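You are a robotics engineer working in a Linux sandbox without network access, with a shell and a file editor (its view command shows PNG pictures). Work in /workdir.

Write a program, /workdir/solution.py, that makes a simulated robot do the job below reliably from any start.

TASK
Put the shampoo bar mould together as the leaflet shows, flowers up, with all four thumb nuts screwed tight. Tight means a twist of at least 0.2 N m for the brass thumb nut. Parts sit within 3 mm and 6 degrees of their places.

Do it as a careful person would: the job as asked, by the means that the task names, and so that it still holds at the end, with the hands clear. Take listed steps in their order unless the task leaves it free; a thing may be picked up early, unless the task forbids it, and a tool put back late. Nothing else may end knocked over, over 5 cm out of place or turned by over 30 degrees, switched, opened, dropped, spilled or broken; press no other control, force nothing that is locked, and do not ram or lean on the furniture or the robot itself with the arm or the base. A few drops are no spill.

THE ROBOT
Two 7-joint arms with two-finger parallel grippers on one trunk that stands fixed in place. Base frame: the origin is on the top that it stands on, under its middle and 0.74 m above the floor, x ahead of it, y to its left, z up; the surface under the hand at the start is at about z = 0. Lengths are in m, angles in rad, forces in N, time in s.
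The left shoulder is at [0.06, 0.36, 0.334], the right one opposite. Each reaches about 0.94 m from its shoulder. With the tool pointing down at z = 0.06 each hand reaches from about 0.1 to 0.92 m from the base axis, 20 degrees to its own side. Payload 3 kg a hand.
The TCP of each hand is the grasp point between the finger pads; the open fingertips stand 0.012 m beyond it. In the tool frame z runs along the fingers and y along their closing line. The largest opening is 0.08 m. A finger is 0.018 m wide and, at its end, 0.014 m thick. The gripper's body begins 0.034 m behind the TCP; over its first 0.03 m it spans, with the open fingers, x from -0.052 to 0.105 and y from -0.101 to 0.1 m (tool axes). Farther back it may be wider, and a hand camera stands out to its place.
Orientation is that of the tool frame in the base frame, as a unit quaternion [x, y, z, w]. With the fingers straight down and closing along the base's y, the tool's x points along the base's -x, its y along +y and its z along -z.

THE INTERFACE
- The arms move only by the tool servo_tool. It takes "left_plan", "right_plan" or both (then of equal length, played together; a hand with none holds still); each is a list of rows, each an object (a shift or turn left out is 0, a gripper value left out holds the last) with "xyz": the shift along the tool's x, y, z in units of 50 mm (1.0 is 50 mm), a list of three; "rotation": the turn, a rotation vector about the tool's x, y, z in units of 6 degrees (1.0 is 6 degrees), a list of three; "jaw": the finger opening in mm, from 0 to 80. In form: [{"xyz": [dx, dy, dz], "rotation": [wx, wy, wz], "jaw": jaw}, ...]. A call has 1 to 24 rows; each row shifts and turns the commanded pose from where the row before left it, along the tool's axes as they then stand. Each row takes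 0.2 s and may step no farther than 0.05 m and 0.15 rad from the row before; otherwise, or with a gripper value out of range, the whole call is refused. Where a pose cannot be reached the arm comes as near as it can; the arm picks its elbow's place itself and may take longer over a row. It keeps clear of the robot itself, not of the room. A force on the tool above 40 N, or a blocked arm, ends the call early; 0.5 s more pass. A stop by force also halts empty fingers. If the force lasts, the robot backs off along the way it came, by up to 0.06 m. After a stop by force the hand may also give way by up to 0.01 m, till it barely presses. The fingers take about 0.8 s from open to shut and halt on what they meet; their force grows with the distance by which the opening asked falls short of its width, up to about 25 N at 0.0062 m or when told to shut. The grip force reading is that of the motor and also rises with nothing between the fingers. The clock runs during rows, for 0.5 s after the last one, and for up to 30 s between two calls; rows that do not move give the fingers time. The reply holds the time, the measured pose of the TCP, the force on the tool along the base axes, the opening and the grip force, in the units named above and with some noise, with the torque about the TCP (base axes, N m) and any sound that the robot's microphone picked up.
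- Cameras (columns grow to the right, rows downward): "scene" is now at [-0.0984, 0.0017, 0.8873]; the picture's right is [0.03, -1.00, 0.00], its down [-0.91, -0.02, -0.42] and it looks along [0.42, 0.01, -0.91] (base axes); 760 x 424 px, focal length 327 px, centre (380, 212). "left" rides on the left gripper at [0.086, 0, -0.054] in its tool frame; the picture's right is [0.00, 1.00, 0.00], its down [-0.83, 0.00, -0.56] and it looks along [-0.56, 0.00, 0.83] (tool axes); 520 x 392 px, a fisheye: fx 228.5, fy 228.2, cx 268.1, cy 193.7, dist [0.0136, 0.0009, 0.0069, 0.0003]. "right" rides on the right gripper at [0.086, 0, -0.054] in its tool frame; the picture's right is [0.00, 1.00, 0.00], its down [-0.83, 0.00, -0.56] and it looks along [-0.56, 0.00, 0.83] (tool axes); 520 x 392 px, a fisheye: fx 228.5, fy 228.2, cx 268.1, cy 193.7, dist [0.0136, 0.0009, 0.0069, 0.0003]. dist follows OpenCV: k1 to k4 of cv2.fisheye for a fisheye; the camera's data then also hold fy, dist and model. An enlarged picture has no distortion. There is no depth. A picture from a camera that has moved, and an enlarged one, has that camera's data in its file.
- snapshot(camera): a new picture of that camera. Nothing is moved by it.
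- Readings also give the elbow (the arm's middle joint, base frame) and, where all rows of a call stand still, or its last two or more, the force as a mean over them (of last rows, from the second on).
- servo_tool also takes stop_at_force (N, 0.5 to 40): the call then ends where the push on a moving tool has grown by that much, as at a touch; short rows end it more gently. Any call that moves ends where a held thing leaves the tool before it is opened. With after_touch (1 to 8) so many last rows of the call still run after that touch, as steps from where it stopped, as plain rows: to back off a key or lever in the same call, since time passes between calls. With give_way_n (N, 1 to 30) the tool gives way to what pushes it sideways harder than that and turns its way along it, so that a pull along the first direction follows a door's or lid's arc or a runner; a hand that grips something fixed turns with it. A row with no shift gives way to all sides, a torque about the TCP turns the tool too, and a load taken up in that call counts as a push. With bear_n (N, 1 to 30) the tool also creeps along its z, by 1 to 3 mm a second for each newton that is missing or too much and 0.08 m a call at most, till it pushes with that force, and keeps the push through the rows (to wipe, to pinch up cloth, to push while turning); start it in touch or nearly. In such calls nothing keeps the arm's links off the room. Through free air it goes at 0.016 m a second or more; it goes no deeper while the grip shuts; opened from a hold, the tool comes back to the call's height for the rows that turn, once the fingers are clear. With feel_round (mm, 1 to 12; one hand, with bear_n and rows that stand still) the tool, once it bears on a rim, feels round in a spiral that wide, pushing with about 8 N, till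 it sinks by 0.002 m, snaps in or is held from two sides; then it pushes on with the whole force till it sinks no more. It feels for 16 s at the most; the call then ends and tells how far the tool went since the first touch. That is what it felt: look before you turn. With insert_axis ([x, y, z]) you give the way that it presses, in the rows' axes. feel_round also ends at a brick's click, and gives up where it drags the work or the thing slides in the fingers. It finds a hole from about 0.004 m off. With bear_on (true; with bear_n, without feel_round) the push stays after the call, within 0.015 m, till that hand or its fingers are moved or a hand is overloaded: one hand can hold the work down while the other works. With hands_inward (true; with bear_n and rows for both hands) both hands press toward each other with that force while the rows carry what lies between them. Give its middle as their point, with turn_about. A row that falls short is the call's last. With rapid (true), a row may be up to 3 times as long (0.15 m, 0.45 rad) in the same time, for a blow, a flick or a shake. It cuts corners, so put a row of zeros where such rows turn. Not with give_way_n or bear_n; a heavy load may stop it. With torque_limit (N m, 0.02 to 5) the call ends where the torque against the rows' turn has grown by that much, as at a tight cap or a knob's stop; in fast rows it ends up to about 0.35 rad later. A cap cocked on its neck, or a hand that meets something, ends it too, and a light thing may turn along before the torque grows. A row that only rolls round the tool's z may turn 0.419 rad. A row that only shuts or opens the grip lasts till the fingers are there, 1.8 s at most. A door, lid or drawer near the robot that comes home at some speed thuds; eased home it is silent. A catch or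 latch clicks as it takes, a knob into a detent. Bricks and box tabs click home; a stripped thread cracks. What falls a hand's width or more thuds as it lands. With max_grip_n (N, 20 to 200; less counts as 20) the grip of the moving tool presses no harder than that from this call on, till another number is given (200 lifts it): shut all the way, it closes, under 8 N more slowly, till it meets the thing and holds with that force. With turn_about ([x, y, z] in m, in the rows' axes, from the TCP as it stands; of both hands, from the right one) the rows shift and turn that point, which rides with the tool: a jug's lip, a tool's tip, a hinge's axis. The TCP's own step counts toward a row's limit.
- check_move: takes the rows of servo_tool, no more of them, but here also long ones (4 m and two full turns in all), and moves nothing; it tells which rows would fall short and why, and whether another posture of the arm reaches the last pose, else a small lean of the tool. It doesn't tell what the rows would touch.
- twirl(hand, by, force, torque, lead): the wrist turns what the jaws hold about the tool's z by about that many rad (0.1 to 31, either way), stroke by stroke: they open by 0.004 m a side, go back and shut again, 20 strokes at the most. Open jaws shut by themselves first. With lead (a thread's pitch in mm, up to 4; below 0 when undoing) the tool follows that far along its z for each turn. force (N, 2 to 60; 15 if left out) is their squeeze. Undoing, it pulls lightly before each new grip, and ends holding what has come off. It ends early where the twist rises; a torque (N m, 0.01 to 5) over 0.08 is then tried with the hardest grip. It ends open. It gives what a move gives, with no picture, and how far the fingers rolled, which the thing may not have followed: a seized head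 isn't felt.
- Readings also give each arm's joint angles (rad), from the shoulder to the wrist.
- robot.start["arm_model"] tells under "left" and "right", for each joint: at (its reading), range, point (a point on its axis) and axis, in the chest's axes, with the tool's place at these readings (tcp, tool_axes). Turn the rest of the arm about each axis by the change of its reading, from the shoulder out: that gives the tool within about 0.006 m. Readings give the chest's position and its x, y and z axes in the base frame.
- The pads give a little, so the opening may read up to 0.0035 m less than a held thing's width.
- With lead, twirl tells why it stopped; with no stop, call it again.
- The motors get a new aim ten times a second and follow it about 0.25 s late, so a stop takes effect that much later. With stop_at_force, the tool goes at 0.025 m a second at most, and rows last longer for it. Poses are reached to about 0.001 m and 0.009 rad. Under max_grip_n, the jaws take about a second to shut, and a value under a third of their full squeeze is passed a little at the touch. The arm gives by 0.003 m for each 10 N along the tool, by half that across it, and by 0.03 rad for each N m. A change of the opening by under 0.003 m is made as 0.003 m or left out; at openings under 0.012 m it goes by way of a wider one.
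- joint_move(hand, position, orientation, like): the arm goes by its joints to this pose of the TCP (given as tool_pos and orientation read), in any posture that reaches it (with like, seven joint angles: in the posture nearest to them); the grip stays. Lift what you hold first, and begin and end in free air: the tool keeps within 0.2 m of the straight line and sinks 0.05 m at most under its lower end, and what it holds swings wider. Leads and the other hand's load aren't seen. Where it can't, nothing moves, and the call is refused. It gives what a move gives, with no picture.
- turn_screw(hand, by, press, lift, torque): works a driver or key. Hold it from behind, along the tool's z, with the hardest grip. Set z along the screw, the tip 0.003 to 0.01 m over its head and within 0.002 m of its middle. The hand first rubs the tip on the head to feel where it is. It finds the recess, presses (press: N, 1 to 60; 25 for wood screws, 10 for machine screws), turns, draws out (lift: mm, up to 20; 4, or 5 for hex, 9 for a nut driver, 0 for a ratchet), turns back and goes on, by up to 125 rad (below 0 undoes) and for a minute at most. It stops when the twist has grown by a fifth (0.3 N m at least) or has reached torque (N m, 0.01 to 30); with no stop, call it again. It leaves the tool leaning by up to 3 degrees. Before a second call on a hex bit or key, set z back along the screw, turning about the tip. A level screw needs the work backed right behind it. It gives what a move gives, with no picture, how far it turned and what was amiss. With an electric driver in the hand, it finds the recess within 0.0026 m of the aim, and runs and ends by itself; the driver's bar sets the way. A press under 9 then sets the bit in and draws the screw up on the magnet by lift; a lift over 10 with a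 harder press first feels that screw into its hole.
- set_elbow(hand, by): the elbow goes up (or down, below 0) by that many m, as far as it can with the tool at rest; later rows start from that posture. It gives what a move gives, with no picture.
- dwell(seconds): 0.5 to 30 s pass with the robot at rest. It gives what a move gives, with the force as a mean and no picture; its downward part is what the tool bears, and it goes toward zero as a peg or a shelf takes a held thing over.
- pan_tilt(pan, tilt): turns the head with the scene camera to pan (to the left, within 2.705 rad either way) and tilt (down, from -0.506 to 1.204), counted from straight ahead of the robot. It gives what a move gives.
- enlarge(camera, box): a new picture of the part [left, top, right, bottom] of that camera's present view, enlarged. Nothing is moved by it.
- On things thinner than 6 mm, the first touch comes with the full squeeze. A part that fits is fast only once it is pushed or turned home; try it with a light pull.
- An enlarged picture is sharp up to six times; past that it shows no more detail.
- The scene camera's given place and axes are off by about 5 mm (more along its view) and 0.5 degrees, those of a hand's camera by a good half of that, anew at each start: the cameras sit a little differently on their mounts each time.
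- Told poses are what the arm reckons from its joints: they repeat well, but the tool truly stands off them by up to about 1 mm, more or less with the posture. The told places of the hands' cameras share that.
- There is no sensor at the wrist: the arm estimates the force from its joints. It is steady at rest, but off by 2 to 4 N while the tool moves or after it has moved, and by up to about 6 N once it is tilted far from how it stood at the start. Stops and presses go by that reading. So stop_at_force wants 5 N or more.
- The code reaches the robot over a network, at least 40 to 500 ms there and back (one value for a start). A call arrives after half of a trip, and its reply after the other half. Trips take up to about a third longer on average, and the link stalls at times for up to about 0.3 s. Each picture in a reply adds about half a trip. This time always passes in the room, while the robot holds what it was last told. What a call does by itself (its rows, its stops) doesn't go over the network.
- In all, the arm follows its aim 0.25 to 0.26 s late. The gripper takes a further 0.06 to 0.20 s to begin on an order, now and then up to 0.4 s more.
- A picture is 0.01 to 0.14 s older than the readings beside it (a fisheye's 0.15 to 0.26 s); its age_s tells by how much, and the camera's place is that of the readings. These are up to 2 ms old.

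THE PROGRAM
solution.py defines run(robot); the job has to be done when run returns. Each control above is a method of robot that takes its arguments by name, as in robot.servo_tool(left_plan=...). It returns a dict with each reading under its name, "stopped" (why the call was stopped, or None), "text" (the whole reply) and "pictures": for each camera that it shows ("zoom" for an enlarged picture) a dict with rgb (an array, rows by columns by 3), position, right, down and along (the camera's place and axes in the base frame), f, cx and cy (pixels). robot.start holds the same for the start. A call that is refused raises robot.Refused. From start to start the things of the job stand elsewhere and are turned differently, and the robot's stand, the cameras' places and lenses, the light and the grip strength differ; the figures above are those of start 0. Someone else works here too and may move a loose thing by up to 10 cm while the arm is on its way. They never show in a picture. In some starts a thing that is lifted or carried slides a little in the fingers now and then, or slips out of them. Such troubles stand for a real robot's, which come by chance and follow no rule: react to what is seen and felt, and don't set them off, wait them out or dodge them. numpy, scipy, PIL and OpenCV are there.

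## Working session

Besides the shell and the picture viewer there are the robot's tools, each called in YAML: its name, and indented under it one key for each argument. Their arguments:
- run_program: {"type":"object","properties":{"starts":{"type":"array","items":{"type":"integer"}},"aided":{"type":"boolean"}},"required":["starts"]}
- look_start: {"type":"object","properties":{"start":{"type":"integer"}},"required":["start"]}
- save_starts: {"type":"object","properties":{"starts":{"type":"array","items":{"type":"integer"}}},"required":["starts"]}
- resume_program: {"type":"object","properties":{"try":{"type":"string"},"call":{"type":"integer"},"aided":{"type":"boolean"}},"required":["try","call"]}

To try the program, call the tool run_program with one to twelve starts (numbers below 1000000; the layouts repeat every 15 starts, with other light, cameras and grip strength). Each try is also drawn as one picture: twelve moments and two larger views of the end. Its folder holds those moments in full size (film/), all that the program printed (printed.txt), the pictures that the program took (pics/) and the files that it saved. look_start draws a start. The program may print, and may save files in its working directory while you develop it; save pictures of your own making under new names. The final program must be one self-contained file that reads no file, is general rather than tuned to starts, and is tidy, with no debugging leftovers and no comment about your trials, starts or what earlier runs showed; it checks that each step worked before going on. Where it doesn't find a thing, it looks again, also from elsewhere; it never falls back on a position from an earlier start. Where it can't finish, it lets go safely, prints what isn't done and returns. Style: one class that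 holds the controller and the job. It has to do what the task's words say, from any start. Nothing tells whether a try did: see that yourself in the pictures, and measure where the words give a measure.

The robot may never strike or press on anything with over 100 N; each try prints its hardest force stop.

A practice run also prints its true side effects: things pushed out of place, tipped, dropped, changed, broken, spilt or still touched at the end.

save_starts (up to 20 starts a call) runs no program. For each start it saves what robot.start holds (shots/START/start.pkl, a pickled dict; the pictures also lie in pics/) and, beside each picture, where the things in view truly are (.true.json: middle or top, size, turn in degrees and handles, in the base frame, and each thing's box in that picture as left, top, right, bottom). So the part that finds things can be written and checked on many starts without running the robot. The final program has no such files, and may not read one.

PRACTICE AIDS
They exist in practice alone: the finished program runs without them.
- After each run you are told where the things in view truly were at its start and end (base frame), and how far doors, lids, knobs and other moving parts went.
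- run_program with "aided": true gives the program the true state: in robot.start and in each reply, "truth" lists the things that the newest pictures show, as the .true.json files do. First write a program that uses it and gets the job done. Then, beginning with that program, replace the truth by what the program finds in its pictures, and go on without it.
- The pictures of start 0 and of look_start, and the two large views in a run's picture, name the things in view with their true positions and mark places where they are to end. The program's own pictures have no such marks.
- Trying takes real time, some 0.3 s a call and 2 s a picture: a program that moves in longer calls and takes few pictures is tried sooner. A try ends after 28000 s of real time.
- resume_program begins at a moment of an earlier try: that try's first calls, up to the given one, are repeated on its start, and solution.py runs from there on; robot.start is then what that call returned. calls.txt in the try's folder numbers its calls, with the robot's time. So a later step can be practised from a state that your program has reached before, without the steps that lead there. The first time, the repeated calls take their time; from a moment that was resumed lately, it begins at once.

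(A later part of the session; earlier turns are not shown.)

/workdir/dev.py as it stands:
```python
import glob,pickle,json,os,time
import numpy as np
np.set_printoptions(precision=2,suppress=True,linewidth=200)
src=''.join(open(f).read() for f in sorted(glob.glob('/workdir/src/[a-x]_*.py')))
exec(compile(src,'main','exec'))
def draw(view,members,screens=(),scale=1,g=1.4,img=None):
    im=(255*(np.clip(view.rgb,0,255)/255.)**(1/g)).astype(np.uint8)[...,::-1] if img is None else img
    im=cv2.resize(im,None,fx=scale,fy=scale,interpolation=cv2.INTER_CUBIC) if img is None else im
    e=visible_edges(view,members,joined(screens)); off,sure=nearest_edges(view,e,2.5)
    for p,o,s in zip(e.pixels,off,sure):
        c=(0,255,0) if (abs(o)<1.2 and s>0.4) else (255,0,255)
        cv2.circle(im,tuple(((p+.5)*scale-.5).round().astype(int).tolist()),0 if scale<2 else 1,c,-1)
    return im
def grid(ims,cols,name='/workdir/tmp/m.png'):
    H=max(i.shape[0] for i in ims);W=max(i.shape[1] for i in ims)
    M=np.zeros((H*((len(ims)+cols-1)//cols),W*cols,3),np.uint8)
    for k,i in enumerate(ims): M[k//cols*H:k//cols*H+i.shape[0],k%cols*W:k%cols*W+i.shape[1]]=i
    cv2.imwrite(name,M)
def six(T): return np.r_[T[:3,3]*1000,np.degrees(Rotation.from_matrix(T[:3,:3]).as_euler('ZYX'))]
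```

```bash
cd /workdir && head -c 29000 src/m_job.py
```

```text
# ---------------------------------------------------------------- the controller and the job

TRAVEL_HEIGHT = 0.21
MIDDLE = np.array([0.33, 0, 0.3])
HOVER = 0.06
NEAR = 0.025
DITHERS = np.array([(0, 0, 0), (0.8, 0.5, 0), (-0.8, -0.5, 0), (0.8, -0.5, 0), (-0.8, 0.5, 0)]) * MM
THREAD_PITCH = 1 * MM
ROLL_STEP = 0.415
NUT_OPENING = 34 * MM
SLACK = 0.8 * MM
TIGHT = 0.24
ATTEMPTS = 6


class MouldAssembler:
    """Moves the arms, keeps track of the parts and does the leaflet's steps in their order.

    A step that goes wrong raises RuntimeError; the hand then withdraws, the bench is surveyed
    anew and the step is planned again from what is seen.
    """

    def __init__(self, robot):
        self.robot, self.reading = robot, robot.start
        self.arms = {hand: make_arm(robot.start, hand) for hand in HANDS}
        self.body = {hand: joined([HEAD_POST, parked_boxes(self.arms[other(hand)], 0.02)])
                     for hand in HANDS}
        self.head_error = np.eye(4)
        self.working = None
        self.held = None
        self.room = None
        self.base = None
        self.holders = joined([])
        self.loose = []
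        self.fitted = 0
        self.refused = []

    # ------------------------------------------------------------ moving

    def call(self, control, **arguments):
        try:
            reply = getattr(self.robot, control)(**arguments)
        except self.robot.Refused as refusal:
            self.reading = self.robot.dwell(seconds=0.5)
            for hand in HANDS:
                self.arms[hand].aim = self.tool(hand)
            raise RuntimeError(f"{control} was refused: {refusal}") from refusal
        if "left_tool_pos" in reply:
            self.reading = reply
        return reply

    def tool(self, hand):
        turn = Rotation.from_quat(self.reading[hand + "_orientation"]).as_matrix()
        return pose_of(turn.T, self.reading[hand + "_tool_pos"])

    def opening(self, hand):
        return self.reading[hand + "_grip_width"]

    def angles(self, hand):
        return np.array(self.reading[hand + "_joint angles"])

    def servo(self, hand, rows, **options):
        """Play some rows. Tells whether nothing stopped them."""
        return not self.call("servo_tool", **{hand + "_plan": rows}, **options)["stopped"]

    def slide(self, hand, target, step=0.04, rest=0, jaw=None, **options):
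        """Move in a straight line, then stand for some rows. Tells whether the hand got there.

        The rows count from the pose last commanded, so that the servo's errors don't add up.
        """
        arm = self.arms[hand]
        start, move = arm.aim, inverse(arm.aim) @ target
        shift, turn = move[:3, 3], Rotation.from_matrix(move[:3, :3]).as_rotvec()
        count = min(int(max(np.linalg.norm(shift) / step, np.linalg.norm(turn) / 0.12)) + 1, 24 - rest)
        rows = [{"xyz": (Rotation.from_rotvec(-turn * index / count).apply(shift)
                         / count / 0.05).tolist(), "rotation": (turn / count / (6 * DEG)).tolist()}
                for index in range(count)] + still_rows(rest)
        if jaw is not None:
            rows[0].update(jaw_row(jaw))
        free = self.servo(hand, rows, **options)
        if not free:
            done = (inverse(start) @ self.tool(hand))[:3, 3] @ shift / (shift @ shift + 1e-6)
            target = nudged(start, done * np.r_[shift, turn], start[:3, :3], start[:3, 3])
        arrived = apart(self.tool(hand), target, 0.08) < 6 * MM
        arm.aim = target if arrived else self.tool(hand)
        return arrived and free

    def reach(self, hand, target, **options):
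        """Slide to a pose that has to be reached."""
        if not self.slide(hand, target, **options):
            self.refused.append((hand, target))
            raise RuntimeError("the hand was held up on its way")

    def overhead(self, hand, tool):
        """A pose at travelling height over this one, moved clear of the robot if need be, or None."""
        arm = self.arms[hand]
        rise = max(TRAVEL_HEIGHT - tool[2, 3], 0) * UP
        ways = unit(np.array([tool[:3, 3] - arm.points[1], MIDDLE - tool[:3, 3], -tool[:3, 2]]) * [1, 1, 0])
        for aside in [0 * UP] + [length * way for length in (0.03, 0.06, 0.1, 0.14) for way in ways]:
            pose = shifted(tool, rise + aside)
            angles = posture(arm, pose)
            if angles is not None and min(
                    gap(joined([placed(PALM, pose), limbs(arm, angles)]), self.body[hand]),
                    gap(placed(PALM, pose), arm.pedestal)) > 5 * MM:
                return pose
        return None

    def swing(self, hand, end):
        """Go by the joints through free air, by way of the bench's middle where that is clearer."""
        arm, obstacles = self.arms[hand], self.obstacles(hand)
        load = joined([PALM, fingers(self.opening(hand)), self.held_boxes(hand, np.eye(4))])
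        start, middle = self.angles(hand), posture(arm, frame(MIDDLE, -arm.side * 50 * DEG) @ DOWNWARD)
        middle[6] = (start[6] + end[6]) / 2

        def room(route):
            return min(gap(placed(load, forward(arm, angles)[0]), obstacles)
                       for first, last in zip([start] + route, route)
                       for angles in np.linspace(first, last, 10)[1:-1])

        for angles in max([[end], [middle, end]], key=room):
            pose = forward(arm, angles)[0]
            reply = self.call("joint_move", hand=hand, position=pose[:3, 3].tolist(),
                              orientation=Rotation.from_matrix(pose[:3, :3]).as_quat().tolist(),
                              like=angles.tolist())
            arm.aim = self.tool(hand) if reply["stopped"] else pose
            if reply["stopped"]:
                raise RuntimeError("the arm was held up on its way")

    def rise(self, hand):
        aim = self.arms[hand].aim
        if aim[2, 3] < TRAVEL_HEIGHT - 0.02:
            above = self.overhead(hand, aim)
            self.reach(hand, shifted(aim, 0.08 * UP) if above is None else above, step=0.045)

    def park(self, hand):
        arm = self.arms[hand]
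        rest = forward(arm, REST)[0]
        if apart(self.tool(hand), rest, 0.05) > 0.02:
            self.rise(hand)
            try:
                self.swing(hand, REST)
            except RuntimeError:
                self.slide(hand, shifted(arm.aim, 0.1 * unit((rest - arm.aim)[:3, 3])))
                self.swing(hand, REST)

    def travel(self, hand, target):
        """Bring the hand over the target at travelling height, with the other arm out of the way."""
        above = self.overhead(hand, target)
        if above is None:
            raise RuntimeError("a pose is out of reach")
        self.park(other(hand))
        self.working = hand
        self.rise(hand)
        try:
            self.swing(hand, posture(self.arms[hand], above))
        except RuntimeError:
            self.refused.append((hand, target))
            raise

    # ------------------------------------------------------------ what is where

    def mould(self):
        """The base and what is fitted to it, as (shape, pose on the base)."""
        return [(SHAPES["base"], np.eye(4))] + [(SHAPES[seat.kind], seat.pose)
                                                for seat in SEATS[:self.fitted]]

    def mould_boxes(self):
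        if self.base is None:
            return joined([])
        return joined(placed(form.boxes, self.base @ at) for form, at in self.mould())

    def loose_boxes(self, without=None):
        return joined(boxes_of(part) for part in self.loose if part is not without)

    def carries(self, hand):
        return self.held is not None and self.held.hand == hand

    def held_boxes(self, hand, tool):
        return placed(boxes_of(self.held), tool) if self.carries(hand) else joined([])

    def obstacles(self, hand, without=None):
        """What stands in this hand's way once the other arm is parked; the bench is left out."""
        return joined([self.body[hand], self.holders, self.mould_boxes(), self.loose_boxes(without)]
                      + ([self.room.fixtures] if self.room else []))

    def missing(self, kind):
        """How many parts of a kind are still needed and not known of."""
        known = self.loose + ([self.held] if self.held else [])
        return (sum(seat.kind == kind for seat in SEATS[self.fitted:])
                - sum(part.kind == kind for part in known))

    def proud(self, seat, pose):
        """How high a part at this pose stands over its seat, at its higher end."""
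        ends = np.outer([-0.5, 0.5], SHAPES[seat.kind].size * [1, 0, 0])
        return apply(inverse(self.base @ seat.pose) @ pose, ends)[:, 2].max()

    # ------------------------------------------------------------ looking

    def enlarge(self, camera, lens, boxes):
        pixels = project(lens, corners(boxes).reshape(-1, 3))
        low = np.clip(pixels.min(0), 0, lens.size - 40)
        high = np.clip(pixels.max(0), low + 40, lens.size)
        box = [int(value) for value in (*low, *high)]
        return make_view(self.call("enlarge", camera=camera, box=box)["pictures"]["zoom"])

    def look(self, hand, at=None):
        """A view from a hand's camera, enlarged round some boxes if they are given."""
        arm = self.arms[hand]
        if at is None:
            view = make_view(self.call("snapshot", camera=hand)["pictures"][hand])
        else:
            view = self.enlarge(hand, changed(arm.lens, pose=self.tool(hand) @ arm.camera), at)
        view.tool = self.tool(hand)
        view.tool[:3, :3] = view.pose[:3, :3] @ arm.camera[:3, :3].T
        view.pose = view.tool @ arm.camera @ arm.mount
        view.screens = placed(joined([fingers(self.opening(hand)), PALM[:2]]), view.tool, MM)
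        return view

    def head_sight(self):
        """The whole bench as the head sees it, with the arms out of the way."""
        for hand in sorted(HANDS, key=lambda hand: hand != self.working):
            self.park(hand)
        lens = make_lens(self.call("snapshot", camera="scene")["pictures"]["scene"])
        views = [self.enlarge("scene", lens, blocks([(*x, *y, 0, 0)]))
                 for x in ((-20, 330), (290, 640)) for y in ((-560, 70), (30, 660))]
        return make_sight([changed(view, pose=inverse(self.head_error) @ view.pose) for view in views])

    def hand_sight(self, hand):
        """One half of the bench as a hand sees it from that end."""
        arm = self.arms[hand]
        self.travel(hand, arm.lookout)
        self.servo(hand, [jaw_row(WIDE_OPEN)])
        return make_sight([self.look(hand, blocks([(*x, *arm.side * np.array(y), 0, 0)]))
                           for x in ((0, 330), (290, 600)) for y in ((-100, 280), (240, 560))])

    def find_base(self, sight):
        """Look for the base where it was last seen, then anywhere, turned as little as may be."""
        def near(pose):
            return fit(sight.views, self.mould(), on_mat(pose), spread(5, 0.4, 0.2, 2))

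        known = self.base is not None
        found = known and near(self.base)
        if not found or sureness(found) < 0.6:
            before = heading(self.base) if known else 0
            fits = [near(frame(pose[:3, 3], before + wrap(heading(pose) - before, np.pi)))
                    for pose in likely_places(sight, "base", 4, joined([]))]
            found = max(fits, key=sureness, default=None)
        if not found or sureness(found) < 0.5:
            raise RuntimeError("the base isn't seen")
        self.base = found.pose

    def admit(self, part):
        """Count a part among the loose ones if one is missing and nothing else is in its place."""
        others = joined([self.loose_boxes(), self.mould_boxes()])
        if self.missing(part.kind) > 0 and gap(boxes_of(part), others) > -3 * MM:
            self.loose.append(part)

    def find_parts(self, sight):
        for kind in KINDS:
            if not self.missing(kind):
                continue
            alike = [boxes_of(part) for part in self.loose if PAINT[part.kind] == PAINT[kind]]
            alike.append(self.mould_boxes() if PAINT[kind] != "brass" else joined([]))
            if PAINT[kind] == "pale":
                alike += [self.room.leaflet] + [placed(parked_boxes(arm, 0), np.eye(4), 0.015)
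                                                for arm in self.arms.values()]
            for pose in likely_places(sight, kind, 12, joined(alike)):
                if not self.missing(kind):
                    break
                found = fit_resting(sight.views, SHAPES[kind], pose, self.room.mat, 5,
                                    [self.loose_boxes(), self.mould_boxes()])
                if sureness(found) > 0.58 and paint_share(sight, kind, found.pose) > 0.5:
                    self.admit(Record(kind=kind, pose=found.pose))

    def survey(self):
        """Find the base and the loose parts anew; the hands look for what the head doesn't see."""
        sight = self.head_sight()
        self.room = self.room or find_room(sight)
        self.find_base(sight)
        remembered, self.loose = self.loose, []
        self.find_parts(sight)
        for part in remembered:
            self.admit(part)
        for hand in sorted(HANDS, key=lambda hand: (hand == "left") == (self.missing("thumb nut") > 0)):
            if any(self.missing(kind) for kind in KINDS) and not self.carries(hand):
                self.find_parts(self.hand_sight(hand))

    def calibrate(self, hand):
        """Learn how the hand's camera sits on its mount from views of the base at several turns."""
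        arm, views = self.arms[hand], []
        arm.mount = np.eye(4)
        offset = (self.base[:3, 3] - arm.points[1]) * [1, 1, 0]
        place = arm.points[1] * [1, 1, 0] + unit(offset) * max(np.linalg.norm(offset), 0.34)
        for turn in (-130, -40, 50):
            yaw = np.arctan2(offset[1], offset[0]) + arm.side * turn * DEG
            self.travel(hand, frame(place + TRAVEL_HEIGHT * UP, yaw) @ DOWNWARD)
            views.append(self.look(hand, placed(SHAPES["base"].boxes, self.base, 0.025)))
        rough = fit(views, self.mould(), self.base, spread(10, 0.5, 0.2, 2))
        found = fit_mount(views, self.mould(), on_mat(rough.pose))
        if found.agreement < 0.7 or found.support < 0.5:
            raise RuntimeError("the base isn't seen as it should be")
        arm.mount, self.base = found.mount, found.pose

    def measure_base(self, hand, view, doubt):
        found = fit([view], self.mould(), on_mat(self.base), spread(doubt, 0.5, 0.1, doubt / 4),
                    [self.loose_boxes(), self.held_boxes(hand, view.tool)], rough=doubt > 1)
        if found.support < 0.5:
            raise RuntimeError("the base isn't where it was")
        self.base = found.pose

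    def measure_loose(self, view, part, across):
        """Correct the pose of a part that lies about. Tells whether it was seen there."""
        screens = [self.loose_boxes(part), self.mould_boxes(), self.holders]
        form = SHAPES[part.kind]
        if part.pose[2, 3] > 2 * MAT * MM:
            found = fit([view], [(form, np.eye(4))], part.pose, spread(2, 2, 2, 1), screens)
        else:
            found = fit_resting([view], form, part.pose, self.room.mat, across, screens)
        if sureness(found) > 0.45:
            part.pose = found.pose
        return sureness(found) > 0.45

    def measure_held(self, view):
        """Find how the part sits between the fingers: as it was gripped, unless it has slid."""
        held, thin = self.held, SHAPES[self.held.kind].size[1] < 15 * MM
        firm, slid = (fit([view], [(SHAPES[held.kind], np.eye(4))], view.tool @ held.gripped,
                          np.array([3 * MM, 0.4 * MM, give * MM, 0.4 * DEG, give * DEG, 0.4 * DEG]),
                          [self.mould_boxes()], view.tool[:3, :3]) for give in (0.5 if thin else 1.5, 4))
        found = slid if slid.support > firm.support + 0.08 else firm
        if found.support < 0.4:
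            raise RuntimeError(f"the {held.kind} isn't seen in the hand")
        held.pose = inverse(view.tool) @ found.pose
        if found is slid:
            held.gripped = held.pose

    def measure_seated(self, hand, seat, doubt):
        """The pose of the part in a seat, which its guides hold in place but for its height."""
        view = self.look(hand)
        self.measure_base(hand, view, doubt)
        others = joined(placed(form.boxes, self.base @ at) for form, at in self.mould()
                        if at is not seat.pose)
        start = self.base @ shifted(seat.pose, seat.proud / 2.5 * UP)
        found = fit([view], [(SHAPES[seat.kind], np.eye(4))], start, spread(0.4, 3, 1, 0.3), [others])
        if found.support < 0.4:
            raise RuntimeError(f"the {seat.kind} isn't seen in its place")
        return found.pose

    # ------------------------------------------------------------ planning

    def hand_room(self, tool, opening, obstacles):
        """The least distance between the hand and the obstacles; below 0 if it meets the bench."""
        boxes = joined([placed(fingers(opening), tool), placed(PALM, tool, 1.5 * MM)])
        return gap(boxes, obstacles, 0.008) if gap(boxes, self.room.bench, 0.002) > MM else -1.0

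    def was_refused(self, hand, tool):
        return any(hand == tried and np.abs(tool - pose)[:3, :3].max() < 0.15
                   and np.abs(tool - pose)[:2, 3].max() < 0.012 + 0.06 * np.abs(tool[:2, 2]).max()
                   for tried, pose in self.refused)

    def approach(self, hand, tool, way, kind, obstacles):
        """How the hand can come to a pose and leave it along a way, and at what cost, or None."""
        arm, width = self.arms[hand], SHAPES[kind].size[1]
        openings = [max(width + 2 * play * MM, 12 * MM) for play in (2.5, 4.5, 7)]
        near = joined([obstacles, arm.pedestal])
        if self.hand_room(tool, openings[0], near) < 0.7 * MM or self.was_refused(hand, tool):
            return None
        hover = shifted(tool, HOVER * way)
        postures = [posture(arm, tool)]
        above = None if postures[0] is None else self.overhead(hand, hover)
        if above is None:
            return None
        postures += [posture(arm, hover), posture(arm, above)]
        if postures[1] is None:
            return None
        room, opening = max((min(self.hand_room(tool, opening, near), (opening - width) / 2), opening)
                            for opening in openings)
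        elbow_room = min(gap(joined([limbs(arm, angles), placed(PALM[-2:], pose)]), obstacles, 0.04)
                         for angles, pose in zip(postures, (tool, hover, above)))
        if min(elbow_room, self.hand_room(shifted(tool, 0.02 * way), opening, near),
               self.hand_room(hover, opening + 8 * MM, near),
               self.hand_room(above, opening, near)) < 0.7 * MM:
            return None
        _, _, swivel, bend, twist, _, _ = postures[0]
        strain = abs(swivel) + abs(twist) + 2 * max(bend - 2.85, 1.1 - bend, 0)
        return Record(tool=tool, way=way, opening=opening, hover=hover,
                      cost=0.6 * (7 - room / MM) + 0.12 * (40 - elbow_room / MM) + strain)

    def pick_up(self, hand, part, grip, obstacles):
        pinch = apply(part.pose, grip.pose[:3, 3])
        gripping = part.pose @ grip.pose
        tool = nudged(gripping, np.r_[0, 0, 0, grip.roll, 0, 0], gripping[:3, :3], pinch)
        on_base = np.all(np.abs(apply(inverse(self.base), pinch)[:2]) < SHAPES["base"].size[:2] / 2)
        return self.approach(hand, tool, UP if on_base else -tool[:3, 2], part.kind, obstacles)

    def set_down(self, hand, kind, goal, hold, obstacles, drop=0.0):
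        """The approach that brings a part to the goal, given the tool's pose in the part."""
        for height in np.arange(0, drop + 0.1 * MM, 0.5 * MM):
            tool = shifted(goal @ hold, height * UP)
            if gap(placed(fingers(SHAPES[kind].size[1] + 5 * MM), tool), obstacles, 2 * MM) > MM:
                found = self.approach(hand, tool, UP, kind, obstacles)
                return found and changed(found, height=height, cost=found.cost + height / MM / 3)
        return None

    def picks(self, part, ways, obstacles):
        """The hands and grips that can take the part, the plainest grip first."""
        if part is self.held:
            yield Record(hand=part.hand, part=part, grip=Record(pose=inverse(part.pose), cost=0), cost=0)
            return
        for grip, hand in itertools.product(ways, HANDS):
            pick = self.pick_up(hand, part, grip, obstacles[hand])
            if pick:
                yield Record(hand=hand, part=part, grip=grip, pick=pick,
                             cost=grip.cost + pick.cost + 1.5 * (hand != self.working))

    def plan(self, picks, goals, obstacles, drop=0.0):
        """The best of the picks for taking their part to one of the goal poses, or None."""
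        best = None
        for start in picks:
            if best and start.grip.cost >= min(best.cost, best.grip.cost + 4):
                break
            for goal in goals:
                put = (not best or start.cost < best.cost) and self.set_down(
                    start.hand, start.part.kind, goal, start.grip.pose, obstacles[start.hand], drop)
                if put and (not best or start.cost + put.cost < best.cost):
                    best = changed(start, put=put, goal=goal, cost=start.cost + put.cost)
        return best

    def plan_fitting(self, part, seat, obstacles):
        if part is not self.held and tilt_of(part.pose) > 8 * DEG:
            return None
        nut = seat.kind == "thumb nut"
        goals = [self.base @ seat.pose @ frame(yaw=turn * DEG)
                 for turn in range(0, 360, 90 if nut else 180)]
        ways = [grip for grip in grips(part.kind)
                if abs(grip.offset) < 45 * MM and not (nut and (grip.pitch or grip.roll))]
        return self.plan(self.picks(part, ways, obstacles), goals, obstacles, seat.drop)

    def free_spots(self, kind, obstacles):
        """Poses on the mat where a part has room, the roomiest first."""
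        mat, form = self.room.mat, SHAPES[kind]
        spots = []
        for x, y, turn in itertools.product(np.arange(-0.13, 0.14, 0.04), np.arange(-0.36, 0.37, 0.04),
                                            (0,) if kind == "thumb nut" else (0, 45, 90, 135)):
            pose = frame([x, y, MAT * MM], turn * DEG)
            if np.all(np.abs(corners(placed(form.boxes, pose))[..., :2]) < mat.half - 5 * MM):
                room = gap(placed(form.boxes, mat.pose @ pose), obstacles, 0.06)
                if room > 0.02:
                    spots.append((0.05 * abs(y) - room, mat.pose @ pose))
        return [pose for _, pose in sorted(spots, key=lambda spot: spot[0])]

    def plan_staging(self, part, seat, obstacles):
        """A move that sets the part down on a free spot, from where it can be fitted."""
        picks = sorted(itertools.islice(self.picks(part, grips(part.kind), obstacles), 48),
                       key=lambda pick: pick.cost)
        picks = picks[:8] + picks[8::4]
        turns = range(0, 360, 45 if part.kind == "thumb nut" else 180)
        for spot in self.free_spots(part.kind, obstacles["left"])[:40] if picks else ():
            plan = self.plan(picks, [spot @ frame(yaw=turn * DEG) for turn in turns], obstacles)
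            if plan and (seat is None
                         or self.plan_fitting(Record(kind=part.kind, pose=spot), seat, obstacles)):
                return plan
        return None

    def choose(self, seat):
        """The next move toward filling a seat, and whether it ends in that seat."""
        parts = [self.held] if self.held else [part for part in self.loose if part.kind == seat.kind]
        scenes = [(part, {hand: self.obstacles(hand, part) for hand in HANDS}) for part in parts]
        plans = list(filter(None, (self.plan_fitting(part, seat, around) for part, around in scenes)))
        if plans:
            return min(plans, key=lambda plan: plan.cost), True
        plan = next(filter(None, (self.plan_staging(part, seat, around) for part, around in scenes)), None)
        if not plan:
            self.refused = []
            raise RuntimeError(f"no {seat.kind} is found that can be taken")
        return plan, False

    def plan_turning(self, seat):
        """The hand that can sweep farthest round a nut, its first pose and how many steps it has."""
        centre, sweeps = self.nut_centre(seat), []
        for hand, arm in self.arms.items():
            obstacles, offset = self.obstacles(hand), centre - arm.points[1]
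            middle = np.arctan2(offset[1], offset[0]) + arm.side * (arm.low[6] + arm.high[6]) / 2
            yaws = middle - ROLL_STEP * np.arange(-5, 6)
            ways = [self.approach(hand, frame(centre, yaw) @ DOWNWARD, UP, seat.kind, obstacles)
                    for yaw in yaws]
            for _, run in itertools.groupby(zip(yaws, ways), key=lambda pair: pair[1] is None):
                run = [(yaw, way.cost) for yaw, way in run if way]
                if len(run) > 2:
                    cost = max(cost for _, cost in run) - 3 * len(run) + 1.5 * (hand != self.working)
                    sweeps.append(Record(hand=hand, yaw=run[0][0], steps=len(run) - 1, cost=cost))
        if not sweeps:
            self.refused = []
            raise RuntimeError("no hand has room to turn a thumb nut")
        return min(sweeps, key=lambda sweep: sweep.cost)

    # ------------------------------------------------------------ handling

    def holding(self):
        width = SHAPES[self.held.kind].size[1]
        return max(width - 4.5 * MM, 0.5 * MM) < self.opening(self.held.hand) < width + 2 * MM

    def check_grip(self):
        if not self.holding():
            raise RuntimeError(f"the {self.held.kind} isn't in the fingers")

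    def close_in(self, plan):
        """Bring the open fingers near the part, looking until it stays where it is seen."""
        hand, part, pick = plan.hand, plan.part, plan.pick
        self.travel(hand, pick.hover)
        self.reach(hand, pick.hover, jaw=pick.opening + 8 * MM, rest=1)
        for look in range(4):
            view = self.look(hand)
            if not self.measure_loose(view, part, 2 if look else 5):
                self.loose = [lying for lying in self.loose if lying is not part]
                raise RuntimeError(f"the {part.kind} isn't where it was")
            for lying in () if look else self.loose:
                if lying is not part and gap(boxes_of(lying), boxes_of(part), 0.05) < 0.05:
                    self.measure_loose(view, lying, 3)
            pick = self.pick_up(hand, part, plan.grip, self.obstacles(hand, part))
            if not pick:
                return None
            near = shifted(pick.tool, NEAR * pick.way)
            if apart(near, self.arms[hand].aim, 0.05) < 2 * MM:
                return pick
            self.reach(hand, near, step=0.015, jaw=pick.opening, rest=1)
        raise RuntimeError(f"the {part.kind} doesn't stay in its place")

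    def take(self, plan):
        """Grip the part and lift it. Tells whether the plan still held at a close look."""
        hand, part, pick = plan.hand, plan.part, self.close_in(plan)
        if not pick:
            return False
        self.reach(hand, pick.tool, step=0.005, stop_at_force=8)
        self.loose = [lying for lying in self.loose if lying is not part]
        gripped = inverse(plan.grip.pose)
        self.held = Record(kind=part.kind, hand=hand, pose=gripped, gripped=gripped)
        self.servo(hand, [jaw_row(0)])
        self.check_grip()
        self.reach(hand, shifted(pick.tool, 0.015 * pick.way), step=0.005, stop_at_force=15)
        self.reach(hand, pick.hover)
        self.check_grip()
        return True

    def release(self, hand, opening):
        self.servo(hand, [jaw_row(opening)])
        self.held = None
        self.reach(hand, shifted(self.arms[hand].aim, HOVER * UP), step=0.025, rest=1)

    def stage(self, plan):
        """Set the held part down on the free spot that the plan names."""
        hand, kind = plan.hand, self.held.kind
        self.travel(hand, plan.put.hover)
        self.reach(hand, shifted(plan.put.tool, 0.04 * UP), rest=1)
        self.check_grip()
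        self.measure_held(self.look(hand))
        tool = plan.goal @ inverse(self.held.pose)
        self.reach(hand, shifted(tool, 0.012 * UP), step=0.02)
        self.slide(hand, shifted(tool, -0.5 * MM * UP), step=0.004, stop_at_force=6)
        self.loose.append(Record(kind=kind, pose=plan.goal))
        self.release(hand, plan.put.opening)

    def measure_fitting(self, hand, doubt):
        self.check_grip()
        view = self.look(hand)
        self.measure_base(hand, view, doubt)
        self.measure_held(view)

    def line_up(self, hand, seat, goal):
        """Hold the part just over its guides, looking again until it needs no correction."
```

```bash
cd /workdir && tail -c +28900 src/m_job.py; cat tmp/nutlog.py; cat plantest.py; cat show.py; ls runs
```

```text
t, goal):
        """Hold the part just over its guides, looking again until it needs no correction."""
        for look in range(4):
            put = self.set_down(hand, seat.kind, self.base @ goal, inverse(self.held.pose),
                                self.obstacles(hand), seat.drop)
            if not put:
                raise RuntimeError(f"the {seat.kind} can't be fitted as it is held")
            put.ready = shifted(put.tool, (seat.entry - put.height + 7 * MM) * UP)
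            if look == 3 or look and apart(put.ready, self.arms[hand].aim, 0.1) < 2.5 * MM:
                return put
            self.reach(hand, put.ready, rest=1)
            if apart(self.tool(hand), put.ready, 0) > 1.8 * MM:
                self.arms[hand].aim = self.tool(hand)
            self.measure_fitting(hand, 1)

    def has_entered(self, hand, seat):
        self.measure_fitting(hand, 1)
        return self.proud(seat, self.tool(hand) @ self.held.pose) < seat.drop + 1.5 * MM

    def steer_in(self, hand, seat):
        """Slide a nut from its rod's tip toward the middle under a light push, until it sinks."""
        for _ in range(3):
            miss = (self.base @ seat.pose - self.tool(hand) @ self.held.pose)[:3, 3] * [1, 1, 0]
            shift = (miss + 0.7 * MM * unit(miss)) @ self.tool(hand)[:3, :3]
            self.servo(hand, still_rows(2) + [{"xyz": (shift / 4 / 0.05).tolist()}] * 4 + still_rows(2),
                       bear_n=8)
            self.arms[hand].aim = self.tool(hand)
            if self.has_entered(hand, seat):
                return True
        return False

    def lower(self, plan, seat):
        """Lower the held part until its guides have it, a hair aside each time that it is blocked."""
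        hand, goal = plan.hand, inverse(self.base) @ plan.goal
        self.travel(hand, shifted(plan.put.tool, seat.entry * UP))
        self.measure_fitting(hand, 4)
        for dither in DITHERS:
            put = self.line_up(hand, seat, goal)
            aside = plan.goal[:3, :3] @ dither
            self.reach(hand, shifted(put.ready, aside - 3 * MM * UP))
            self.slide(hand, shifted(put.tool, aside - (put.height == 0) * MM * UP), step=0.005,
                       stop_at_force=9)
            if self.has_entered(hand, seat) or seat.kind == "thumb nut" and self.steer_in(hand, seat):
                return put
            self.slide(hand, shifted(self.arms[hand].aim, (put.ready - self.tool(hand))[2, 3] * UP),
                       step=0.01)
        self.refused.append((hand, put.tool))
        raise RuntimeError(f"the {seat.kind} doesn't go in")

    def insert(self, plan, seat):
        """Fit the held part and let go; if it sticks on its way down, press it home."""
        hand, put = plan.hand, self.lower(plan, seat)
        self.release(hand, put.opening)
        clear, pose = self.arms[hand].aim, self.measure_seated(hand, seat, 1)
        for force in (10, 20):
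            if self.proud(seat, pose) > seat.proud:
                self.servo(hand, [jaw_row(0)])
                self.slide(hand, shifted(put.tool, -put.height * UP), step=0.005, stop_at_force=force)
                self.reach(hand, clear, jaw=put.opening, rest=2)
                pose = self.measure_seated(hand, seat, 1)
        if self.proud(seat, pose) > seat.proud + MM:
            self.loose.append(Record(kind=seat.kind, pose=pose))
            raise RuntimeError(f"the {seat.kind} doesn't sit in its place")
        self.fitted += 1

    # ------------------------------------------------------------ turning the nuts

    def nut_centre(self, seat):
        """Where the hand holds a nut on its rod: with the fingertips just clear of the bar."""
        return apply(self.base @ seat.pose, (FINGERTIP + 3 * MM) * UP)

    def straddle(self, seat):
        """Bring the open fingers round a nut on its rod. Gives the sweep that they can make."""
        sweep = self.plan_turning(seat)
        hover = frame(self.nut_centre(seat) + 0.035 * UP, sweep.yaw) @ DOWNWARD
        self.travel(sweep.hand, hover)
        self.reach(sweep.hand, hover, jaw=NUT_OPENING, rest=1)
        self.centre_on(sweep, seat, 3)
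        return sweep

    def centre_on(self, sweep, seat, doubt):
        """Look at a nut on its rod and centre the hand on it. Gives its height over its seat."""
        height = self.proud(seat, self.measure_seated(sweep.hand, seat, doubt))
        self.reach(sweep.hand, frame(self.nut_centre(seat), sweep.yaw) @ DOWNWARD, step=0.005,
                   stop_at_force=10)
        return height

    def stroke(self, hand, turning, returning):
        """Play the rows that turn a nut, open the fingers and play the rows that lead back."""
        if not self.servo(hand, turning + [jaw_row(NUT_OPENING)] + returning):
            self.servo(hand, [jaw_row(NUT_OPENING)])
            self.arms[hand].aim = self.tool(hand)
            raise RuntimeError("the hand was held up at a thumb nut")

    def run_down(self, sweep, seat):
        """Spin a nut down its rod to just over the bar, pressing a little to make the thread bite."""
        for _ in range(80 // sweep.steps):
            steps = int((self.centre_on(sweep, seat, 1) - SLACK) / THREAD_PITCH * 2 * np.pi / ROLL_STEP)
            if steps < 6:
                return
            for done in range(0, min(steps, 4 * sweep.steps), sweep.steps):
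                count = min(sweep.steps, steps - done)
                self.stroke(sweep.hand, [jaw_row(0), {"xyz": [0, 0, 0.025]}] + roll_rows(count, ROLL_STEP),
                            [{"xyz": [0, 0, -0.025]}] + roll_rows(count, -ROLL_STEP))
        raise RuntimeError("a thumb nut doesn't run down its rod")

    def meets_twist(self, sweep):
        """Give a nut one slow stroke. Tells whether it met the twist that counts as tight.

        The stroke goes a little farther than that in any case, as far as the fingers can turn it.
        """
        hand, start = sweep.hand, self.arms[sweep.hand].aim
        self.servo(hand, [jaw_row(0)])
        met = not self.servo(hand, roll_rows(2 * sweep.steps - 4, ROLL_STEP / 2), torque_limit=TIGHT)
        rolled = (heading(start) - heading(self.tool(hand)) + 2 * ROLL_STEP) % (2 * np.pi)
        count = int(rolled / ROLL_STEP) + 1
        self.stroke(hand, roll_rows(4, ROLL_STEP / 2), roll_rows(count, -rolled / count))
        self.arms[hand].aim = self.tool(hand)
        self.reach(hand, start, stop_at_force=10)
        return met

    def tighten(self, sweep, seat):
        """Turn a nut on until it lies on the bar and has met the twist twice running."""
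        met = 0
        for _ in range(60 // sweep.steps + 2):
            met = met + 1 if self.meets_twist(sweep) else 0
            if met >= 2 and self.centre_on(sweep, seat, 1) < SLACK:
                return
        raise RuntimeError("a thumb nut doesn't get tight")

    def screw(self, seat, tight):
        sweep = self.straddle(seat)
        self.run_down(sweep, seat)
        if tight:
            self.tighten(sweep, seat)
        self.reach(sweep.hand, shifted(self.arms[sweep.hand].aim, HOVER * UP), step=0.025)

    # ------------------------------------------------------------ the job

    def set_up(self):
        """Find the room and the base, bring the three cameras to agree and find the parts."""
        self.call("pan_tilt", pan=0.0, tilt=1.15)
        self.head_error, self.base, self.loose = np.eye(4), None, []
        sight = self.head_sight()
        self.room = find_room(sight)
        self.find_base(sight)
        seen = fit(sight.views, self.mould(), self.base, spread(3, 6, 0.5, 0.5)).pose
        for hand in HANDS:
            self.calibrate(hand)
        self.head_error, self.room = seen @ inverse(self.base), None
        self.survey()
        self.holders = joined(holder_boxes(part) for part in self.loose if "divider" in part.kind)

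    def fill(self, seat):
        """Fit a part to the seat, moving it first if it can't be fitted from where it lies."""
        for _ in range(6):
            plan, fits = self.choose(seat)
            if not self.held and not self.take(plan):
                continue
            if fits:
                self.insert(plan, seat)
                return
            self.stage(plan)
        raise RuntimeError(f"there is no room to grip the {seat.kind}")

    def recover(self):
        """Withdraw the hand and find out how things stand."""
        if self.held and not self.holding():
            self.servo(self.held.hand, [jaw_row(self.opening(self.held.hand) + 6 * MM)])
            self.held = None
        if self.room and self.holders.size:
            self.survey()

    def persist(self, step):
        """Try a step until it works. Gives what went wrong last if it never does."""
        trouble = None
        for _ in range(ATTEMPTS):
            try:
                if trouble:
                    self.recover()
                step()
                return None
            except RuntimeError as error:
                trouble = error
        return trouble

    def clear_away(self):
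        """Set down what is still held and take both hands away."""
        if self.held:
            around = {hand: self.obstacles(hand) for hand in HANDS}
            plan = self.plan_staging(self.held, None, around)
            if plan:
                self.stage(plan)
        for hand in sorted(HANDS, key=lambda hand: hand != self.working):
            self.park(hand)

    def steps(self):
        """The leaflet's steps. A bar would tip if one nut pressed it before the other is down."""
        def fitting(seat):
            return f"fit a {seat.kind}", functools.partial(self.fill, seat)

        def screwing(seat, tight):
            return f"{'tighten' if tight else 'run down'} a thumb nut", functools.partial(self.screw, seat, tight)

        steps = [("find the parts", self.set_up)] + [fitting(seat) for seat in SEATS[:-4]]
        for first, second in (SEATS[-4:-2], SEATS[-2:]):
            steps += [fitting(first), screwing(first, False), fitting(second), screwing(second, True),
                      screwing(first, True)]
        return steps

    def work(self):
        steps = self.steps()
        for index, (_, step) in enumerate(steps):
            trouble = self.persist(step)
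            if trouble:
                print(f"Stopped, as {trouble}. Not done:", "; ".join(name for name, _ in steps[index:]))
                break
        trouble = self.persist(self.clear_away)
        if trouble:
            print(f"The hands aren't clear, as {trouble}.")


def run(robot):
    MouldAssembler(robot).work()

def tell(job, tag, hand):
    job.look(hand)
    c = job.tool(hand)[:3, 3]
    n = min(truths("thumb nut"), key=lambda x: np.linalg.norm(x["centre"] - c), default=None)
    b = min(truths("clamp bar"), key=lambda x: np.linalg.norm(x["centre"] - c), default=None)
    if n and b: log("##", "%s t %.0f nut %s %s %s bar %s %s base %s" % (tag, job.reading["time"], n["centre"], n["yaw"], n["foot_top_z"], b["tilt"], b["foot_top_z"], [x["yaw"] for x in truths("base")]))

class NutLogged(Logged):
    twirls = 1
    def meets_twist(self, sweep):
        met = super().meets_twist(sweep)
        tell(self, "met" if met else "free", sweep.hand)
        return met
    def tighten(self, sweep, seat):
        tell(self, "before", sweep.hand)
        super().tighten(sweep, seat)
        hand = sweep.hand
        if self.twirls > 0 and (seat is SEATS[11] or seat is SEATS[13]):
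            self.twirls -= 1
            self.servo(hand, roll_rows(5, 0.415))
            try:
                self.call("twirl", hand=hand, by=1.5, force=25, torque=0.5, lead=1)
            except RuntimeError: pass
            self.arms[hand].aim = self.tool(hand)
            tell(self, "twirled", hand)
Job = NutLogged
# offline: survey from recorded tiles (runs/014), then plan the whole job
import sys
from show import *
C=pickle.load(open('tmp/colours.pkl','rb'))
NAMES = {"mould base": "base", "brass thumb nut": "thumb nut"}
def six(T): return np.r_[T[:3,3]*1000,np.degrees(Rotation.from_matrix(T[:3,:3]).as_euler('ZYX'))]
st=pickle.load(open('shots/0/start.pkl','rb'))
for n in sys.argv[1:]:
    job=MouldAssembler(Record(start=st)); T=time.time()
    run='runs/014_start'+n
    if not os.path.exists(run): run='runs/014_start106'
    views=[make_view(load(run,k)) for k in range(2,6)]
    for v in views: v.pose=inverse(C[run]['G'])@v.pose
    s=make_sight(views); job.room=find_room(s)
    if run.endswith(n):
        job.find_base(s); job.find_parts(s); truth=C[run]['truth']
        print(n,'missing',[k for k in KINDS if job.missing(k)],'err',max(min(np.linalg.norm(apply(p.pose,SHAPES[p.kind].middle)-t['centre'])*1000 for t in truth if NAMES.get(t['name'],t['name'])==p.kind) for p in job.loose).round(1),'%.1fs'%(time.time()-T))
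    else:
        truth=json.load(open(f'shots/{n}/pics/000_scene.true.json'))['things']
        sh=frame((np.array(next(t['centre'] for t in truth if t['name']=='long divider'))-[0.493,0.11,0])*[1,1,0])
        r=job.room; r.mat.pose=sh@r.mat.pose; r.bench=placed(r.bench,sh); r.fixtures=placed(r.fixtures,sh)
    for t in truth:
        kind=NAMES.get(t['name'],t['name']); pose=frame([*t['centre'][:2],t['foot_top_z'][0]],t['yaw']*DEG*('nut' not in kind))
        if kind=='base': job.base=on_mat(pose)
        elif kind in KINDS:
            if t['tilt']>2: pose=resting_poses(SHAPES[kind],pose,job.room.mat)[-1]
            job.admit(Record(kind=kind,pose=pose))
    job.holders=joined(holder_boxes(p) for p in job.loose if 'divider' in p.kind)
    out=[]; T=time.time(); worst=0
    for seat in SEATS:
        for k in range(3):
            t=time.time()
            try: plan,fits=job.choose(seat)
            except RuntimeError: out.append('NONE '+seat.kind+str([six(p.pose)[:2] for p in job.loose if p.kind==seat.kind])); job.fitted+=1; break
            finally: worst=max(worst,time.time()-t)
            if fits: job.loose=[p for p in job.loose if p is not plan.part]; job.fitted+=1; tag=''
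            else: tag='STAGE%s->%s'%(six(plan.part.pose)[:2].round(),six(plan.goal)[:2].round()); plan.part.pose=plan.goal
            job.working=plan.hand; g=plan.grip
            out.append('%s%s%s%s%s:%.1f'%(tag,plan.hand[0],'o%.0f'%(g.offset/MM) if g.offset else '','p%.0f'%(g.pitch/DEG) if g.pitch else '','r%.0f'%(g.roll/DEG) if g.roll else '',plan.cost))
            if fits: break
        if seat.kind=='thumb nut':
            try: w=job.plan_turning(seat); out.append('T%s%d'%(w.hand[0],w.steps)); job.working=w.hand
            except RuntimeError: out.append('NOTURN')
    print(n,' '.join(out),'%.1fs worst %.1f'%(time.time()-T,worst),flush=True)
# show.py run fitnumbers... : draws fits
from dev import *
import sys
def load(run,n):
    p=pickle.load(open(f'{run}/v{n:03d}.pkl','rb')); p['rgb']=cv2.imdecode(p['jpg'],1); return p
def getfit(run,k):
    f=pickle.load(open(run+'/fits.pkl','rb'))[k]
    views=[]
    for n,pose,sc in f['views']:
        v=make_view(load(run,n)); v.tool=v.pose.copy(); v.pose=pose; v.screens=sc; views.append(v)
    return f,views,[(SHAPES[k],a) for k,a in f['members']]
if __name__=='__main__':
    run=glob.glob('/workdir/runs/%03d_*'%int(sys.argv[1]))[0]; ims=[]
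    for a in sys.argv[2:]:
        im=None
        for k in a.split('+'):
            f,views,mem=getfit(run,int(k))
            im=draw(views[0],[(s,f['result']@at) for s,at in mem],f['screens'],scale=float(os.environ.get('S',1.5)),img=im)
        ims.append(im)
    grid(ims,int(os.environ.get('C',2)))
002_start1
003_start0
004_start12
005_start12
007_start12
008_start12
009_start12
010_start12
011_start1
012_start1
012_start16
012_start31
013_start0
013_start1
013_start13
013_start16
013_start2
013_start3
013_start5
013_start9
014_start106
014_start107
014_start108
014_start109
014_start111
014_start112
014_start113
014_start114
014_start115
014_start116
014_start117
014_start119
015_start0
016_start0
017_start0
018_start120
018_start121
018_start122
018_start124
018_start126
018_start128
018_start129
018_start134
```

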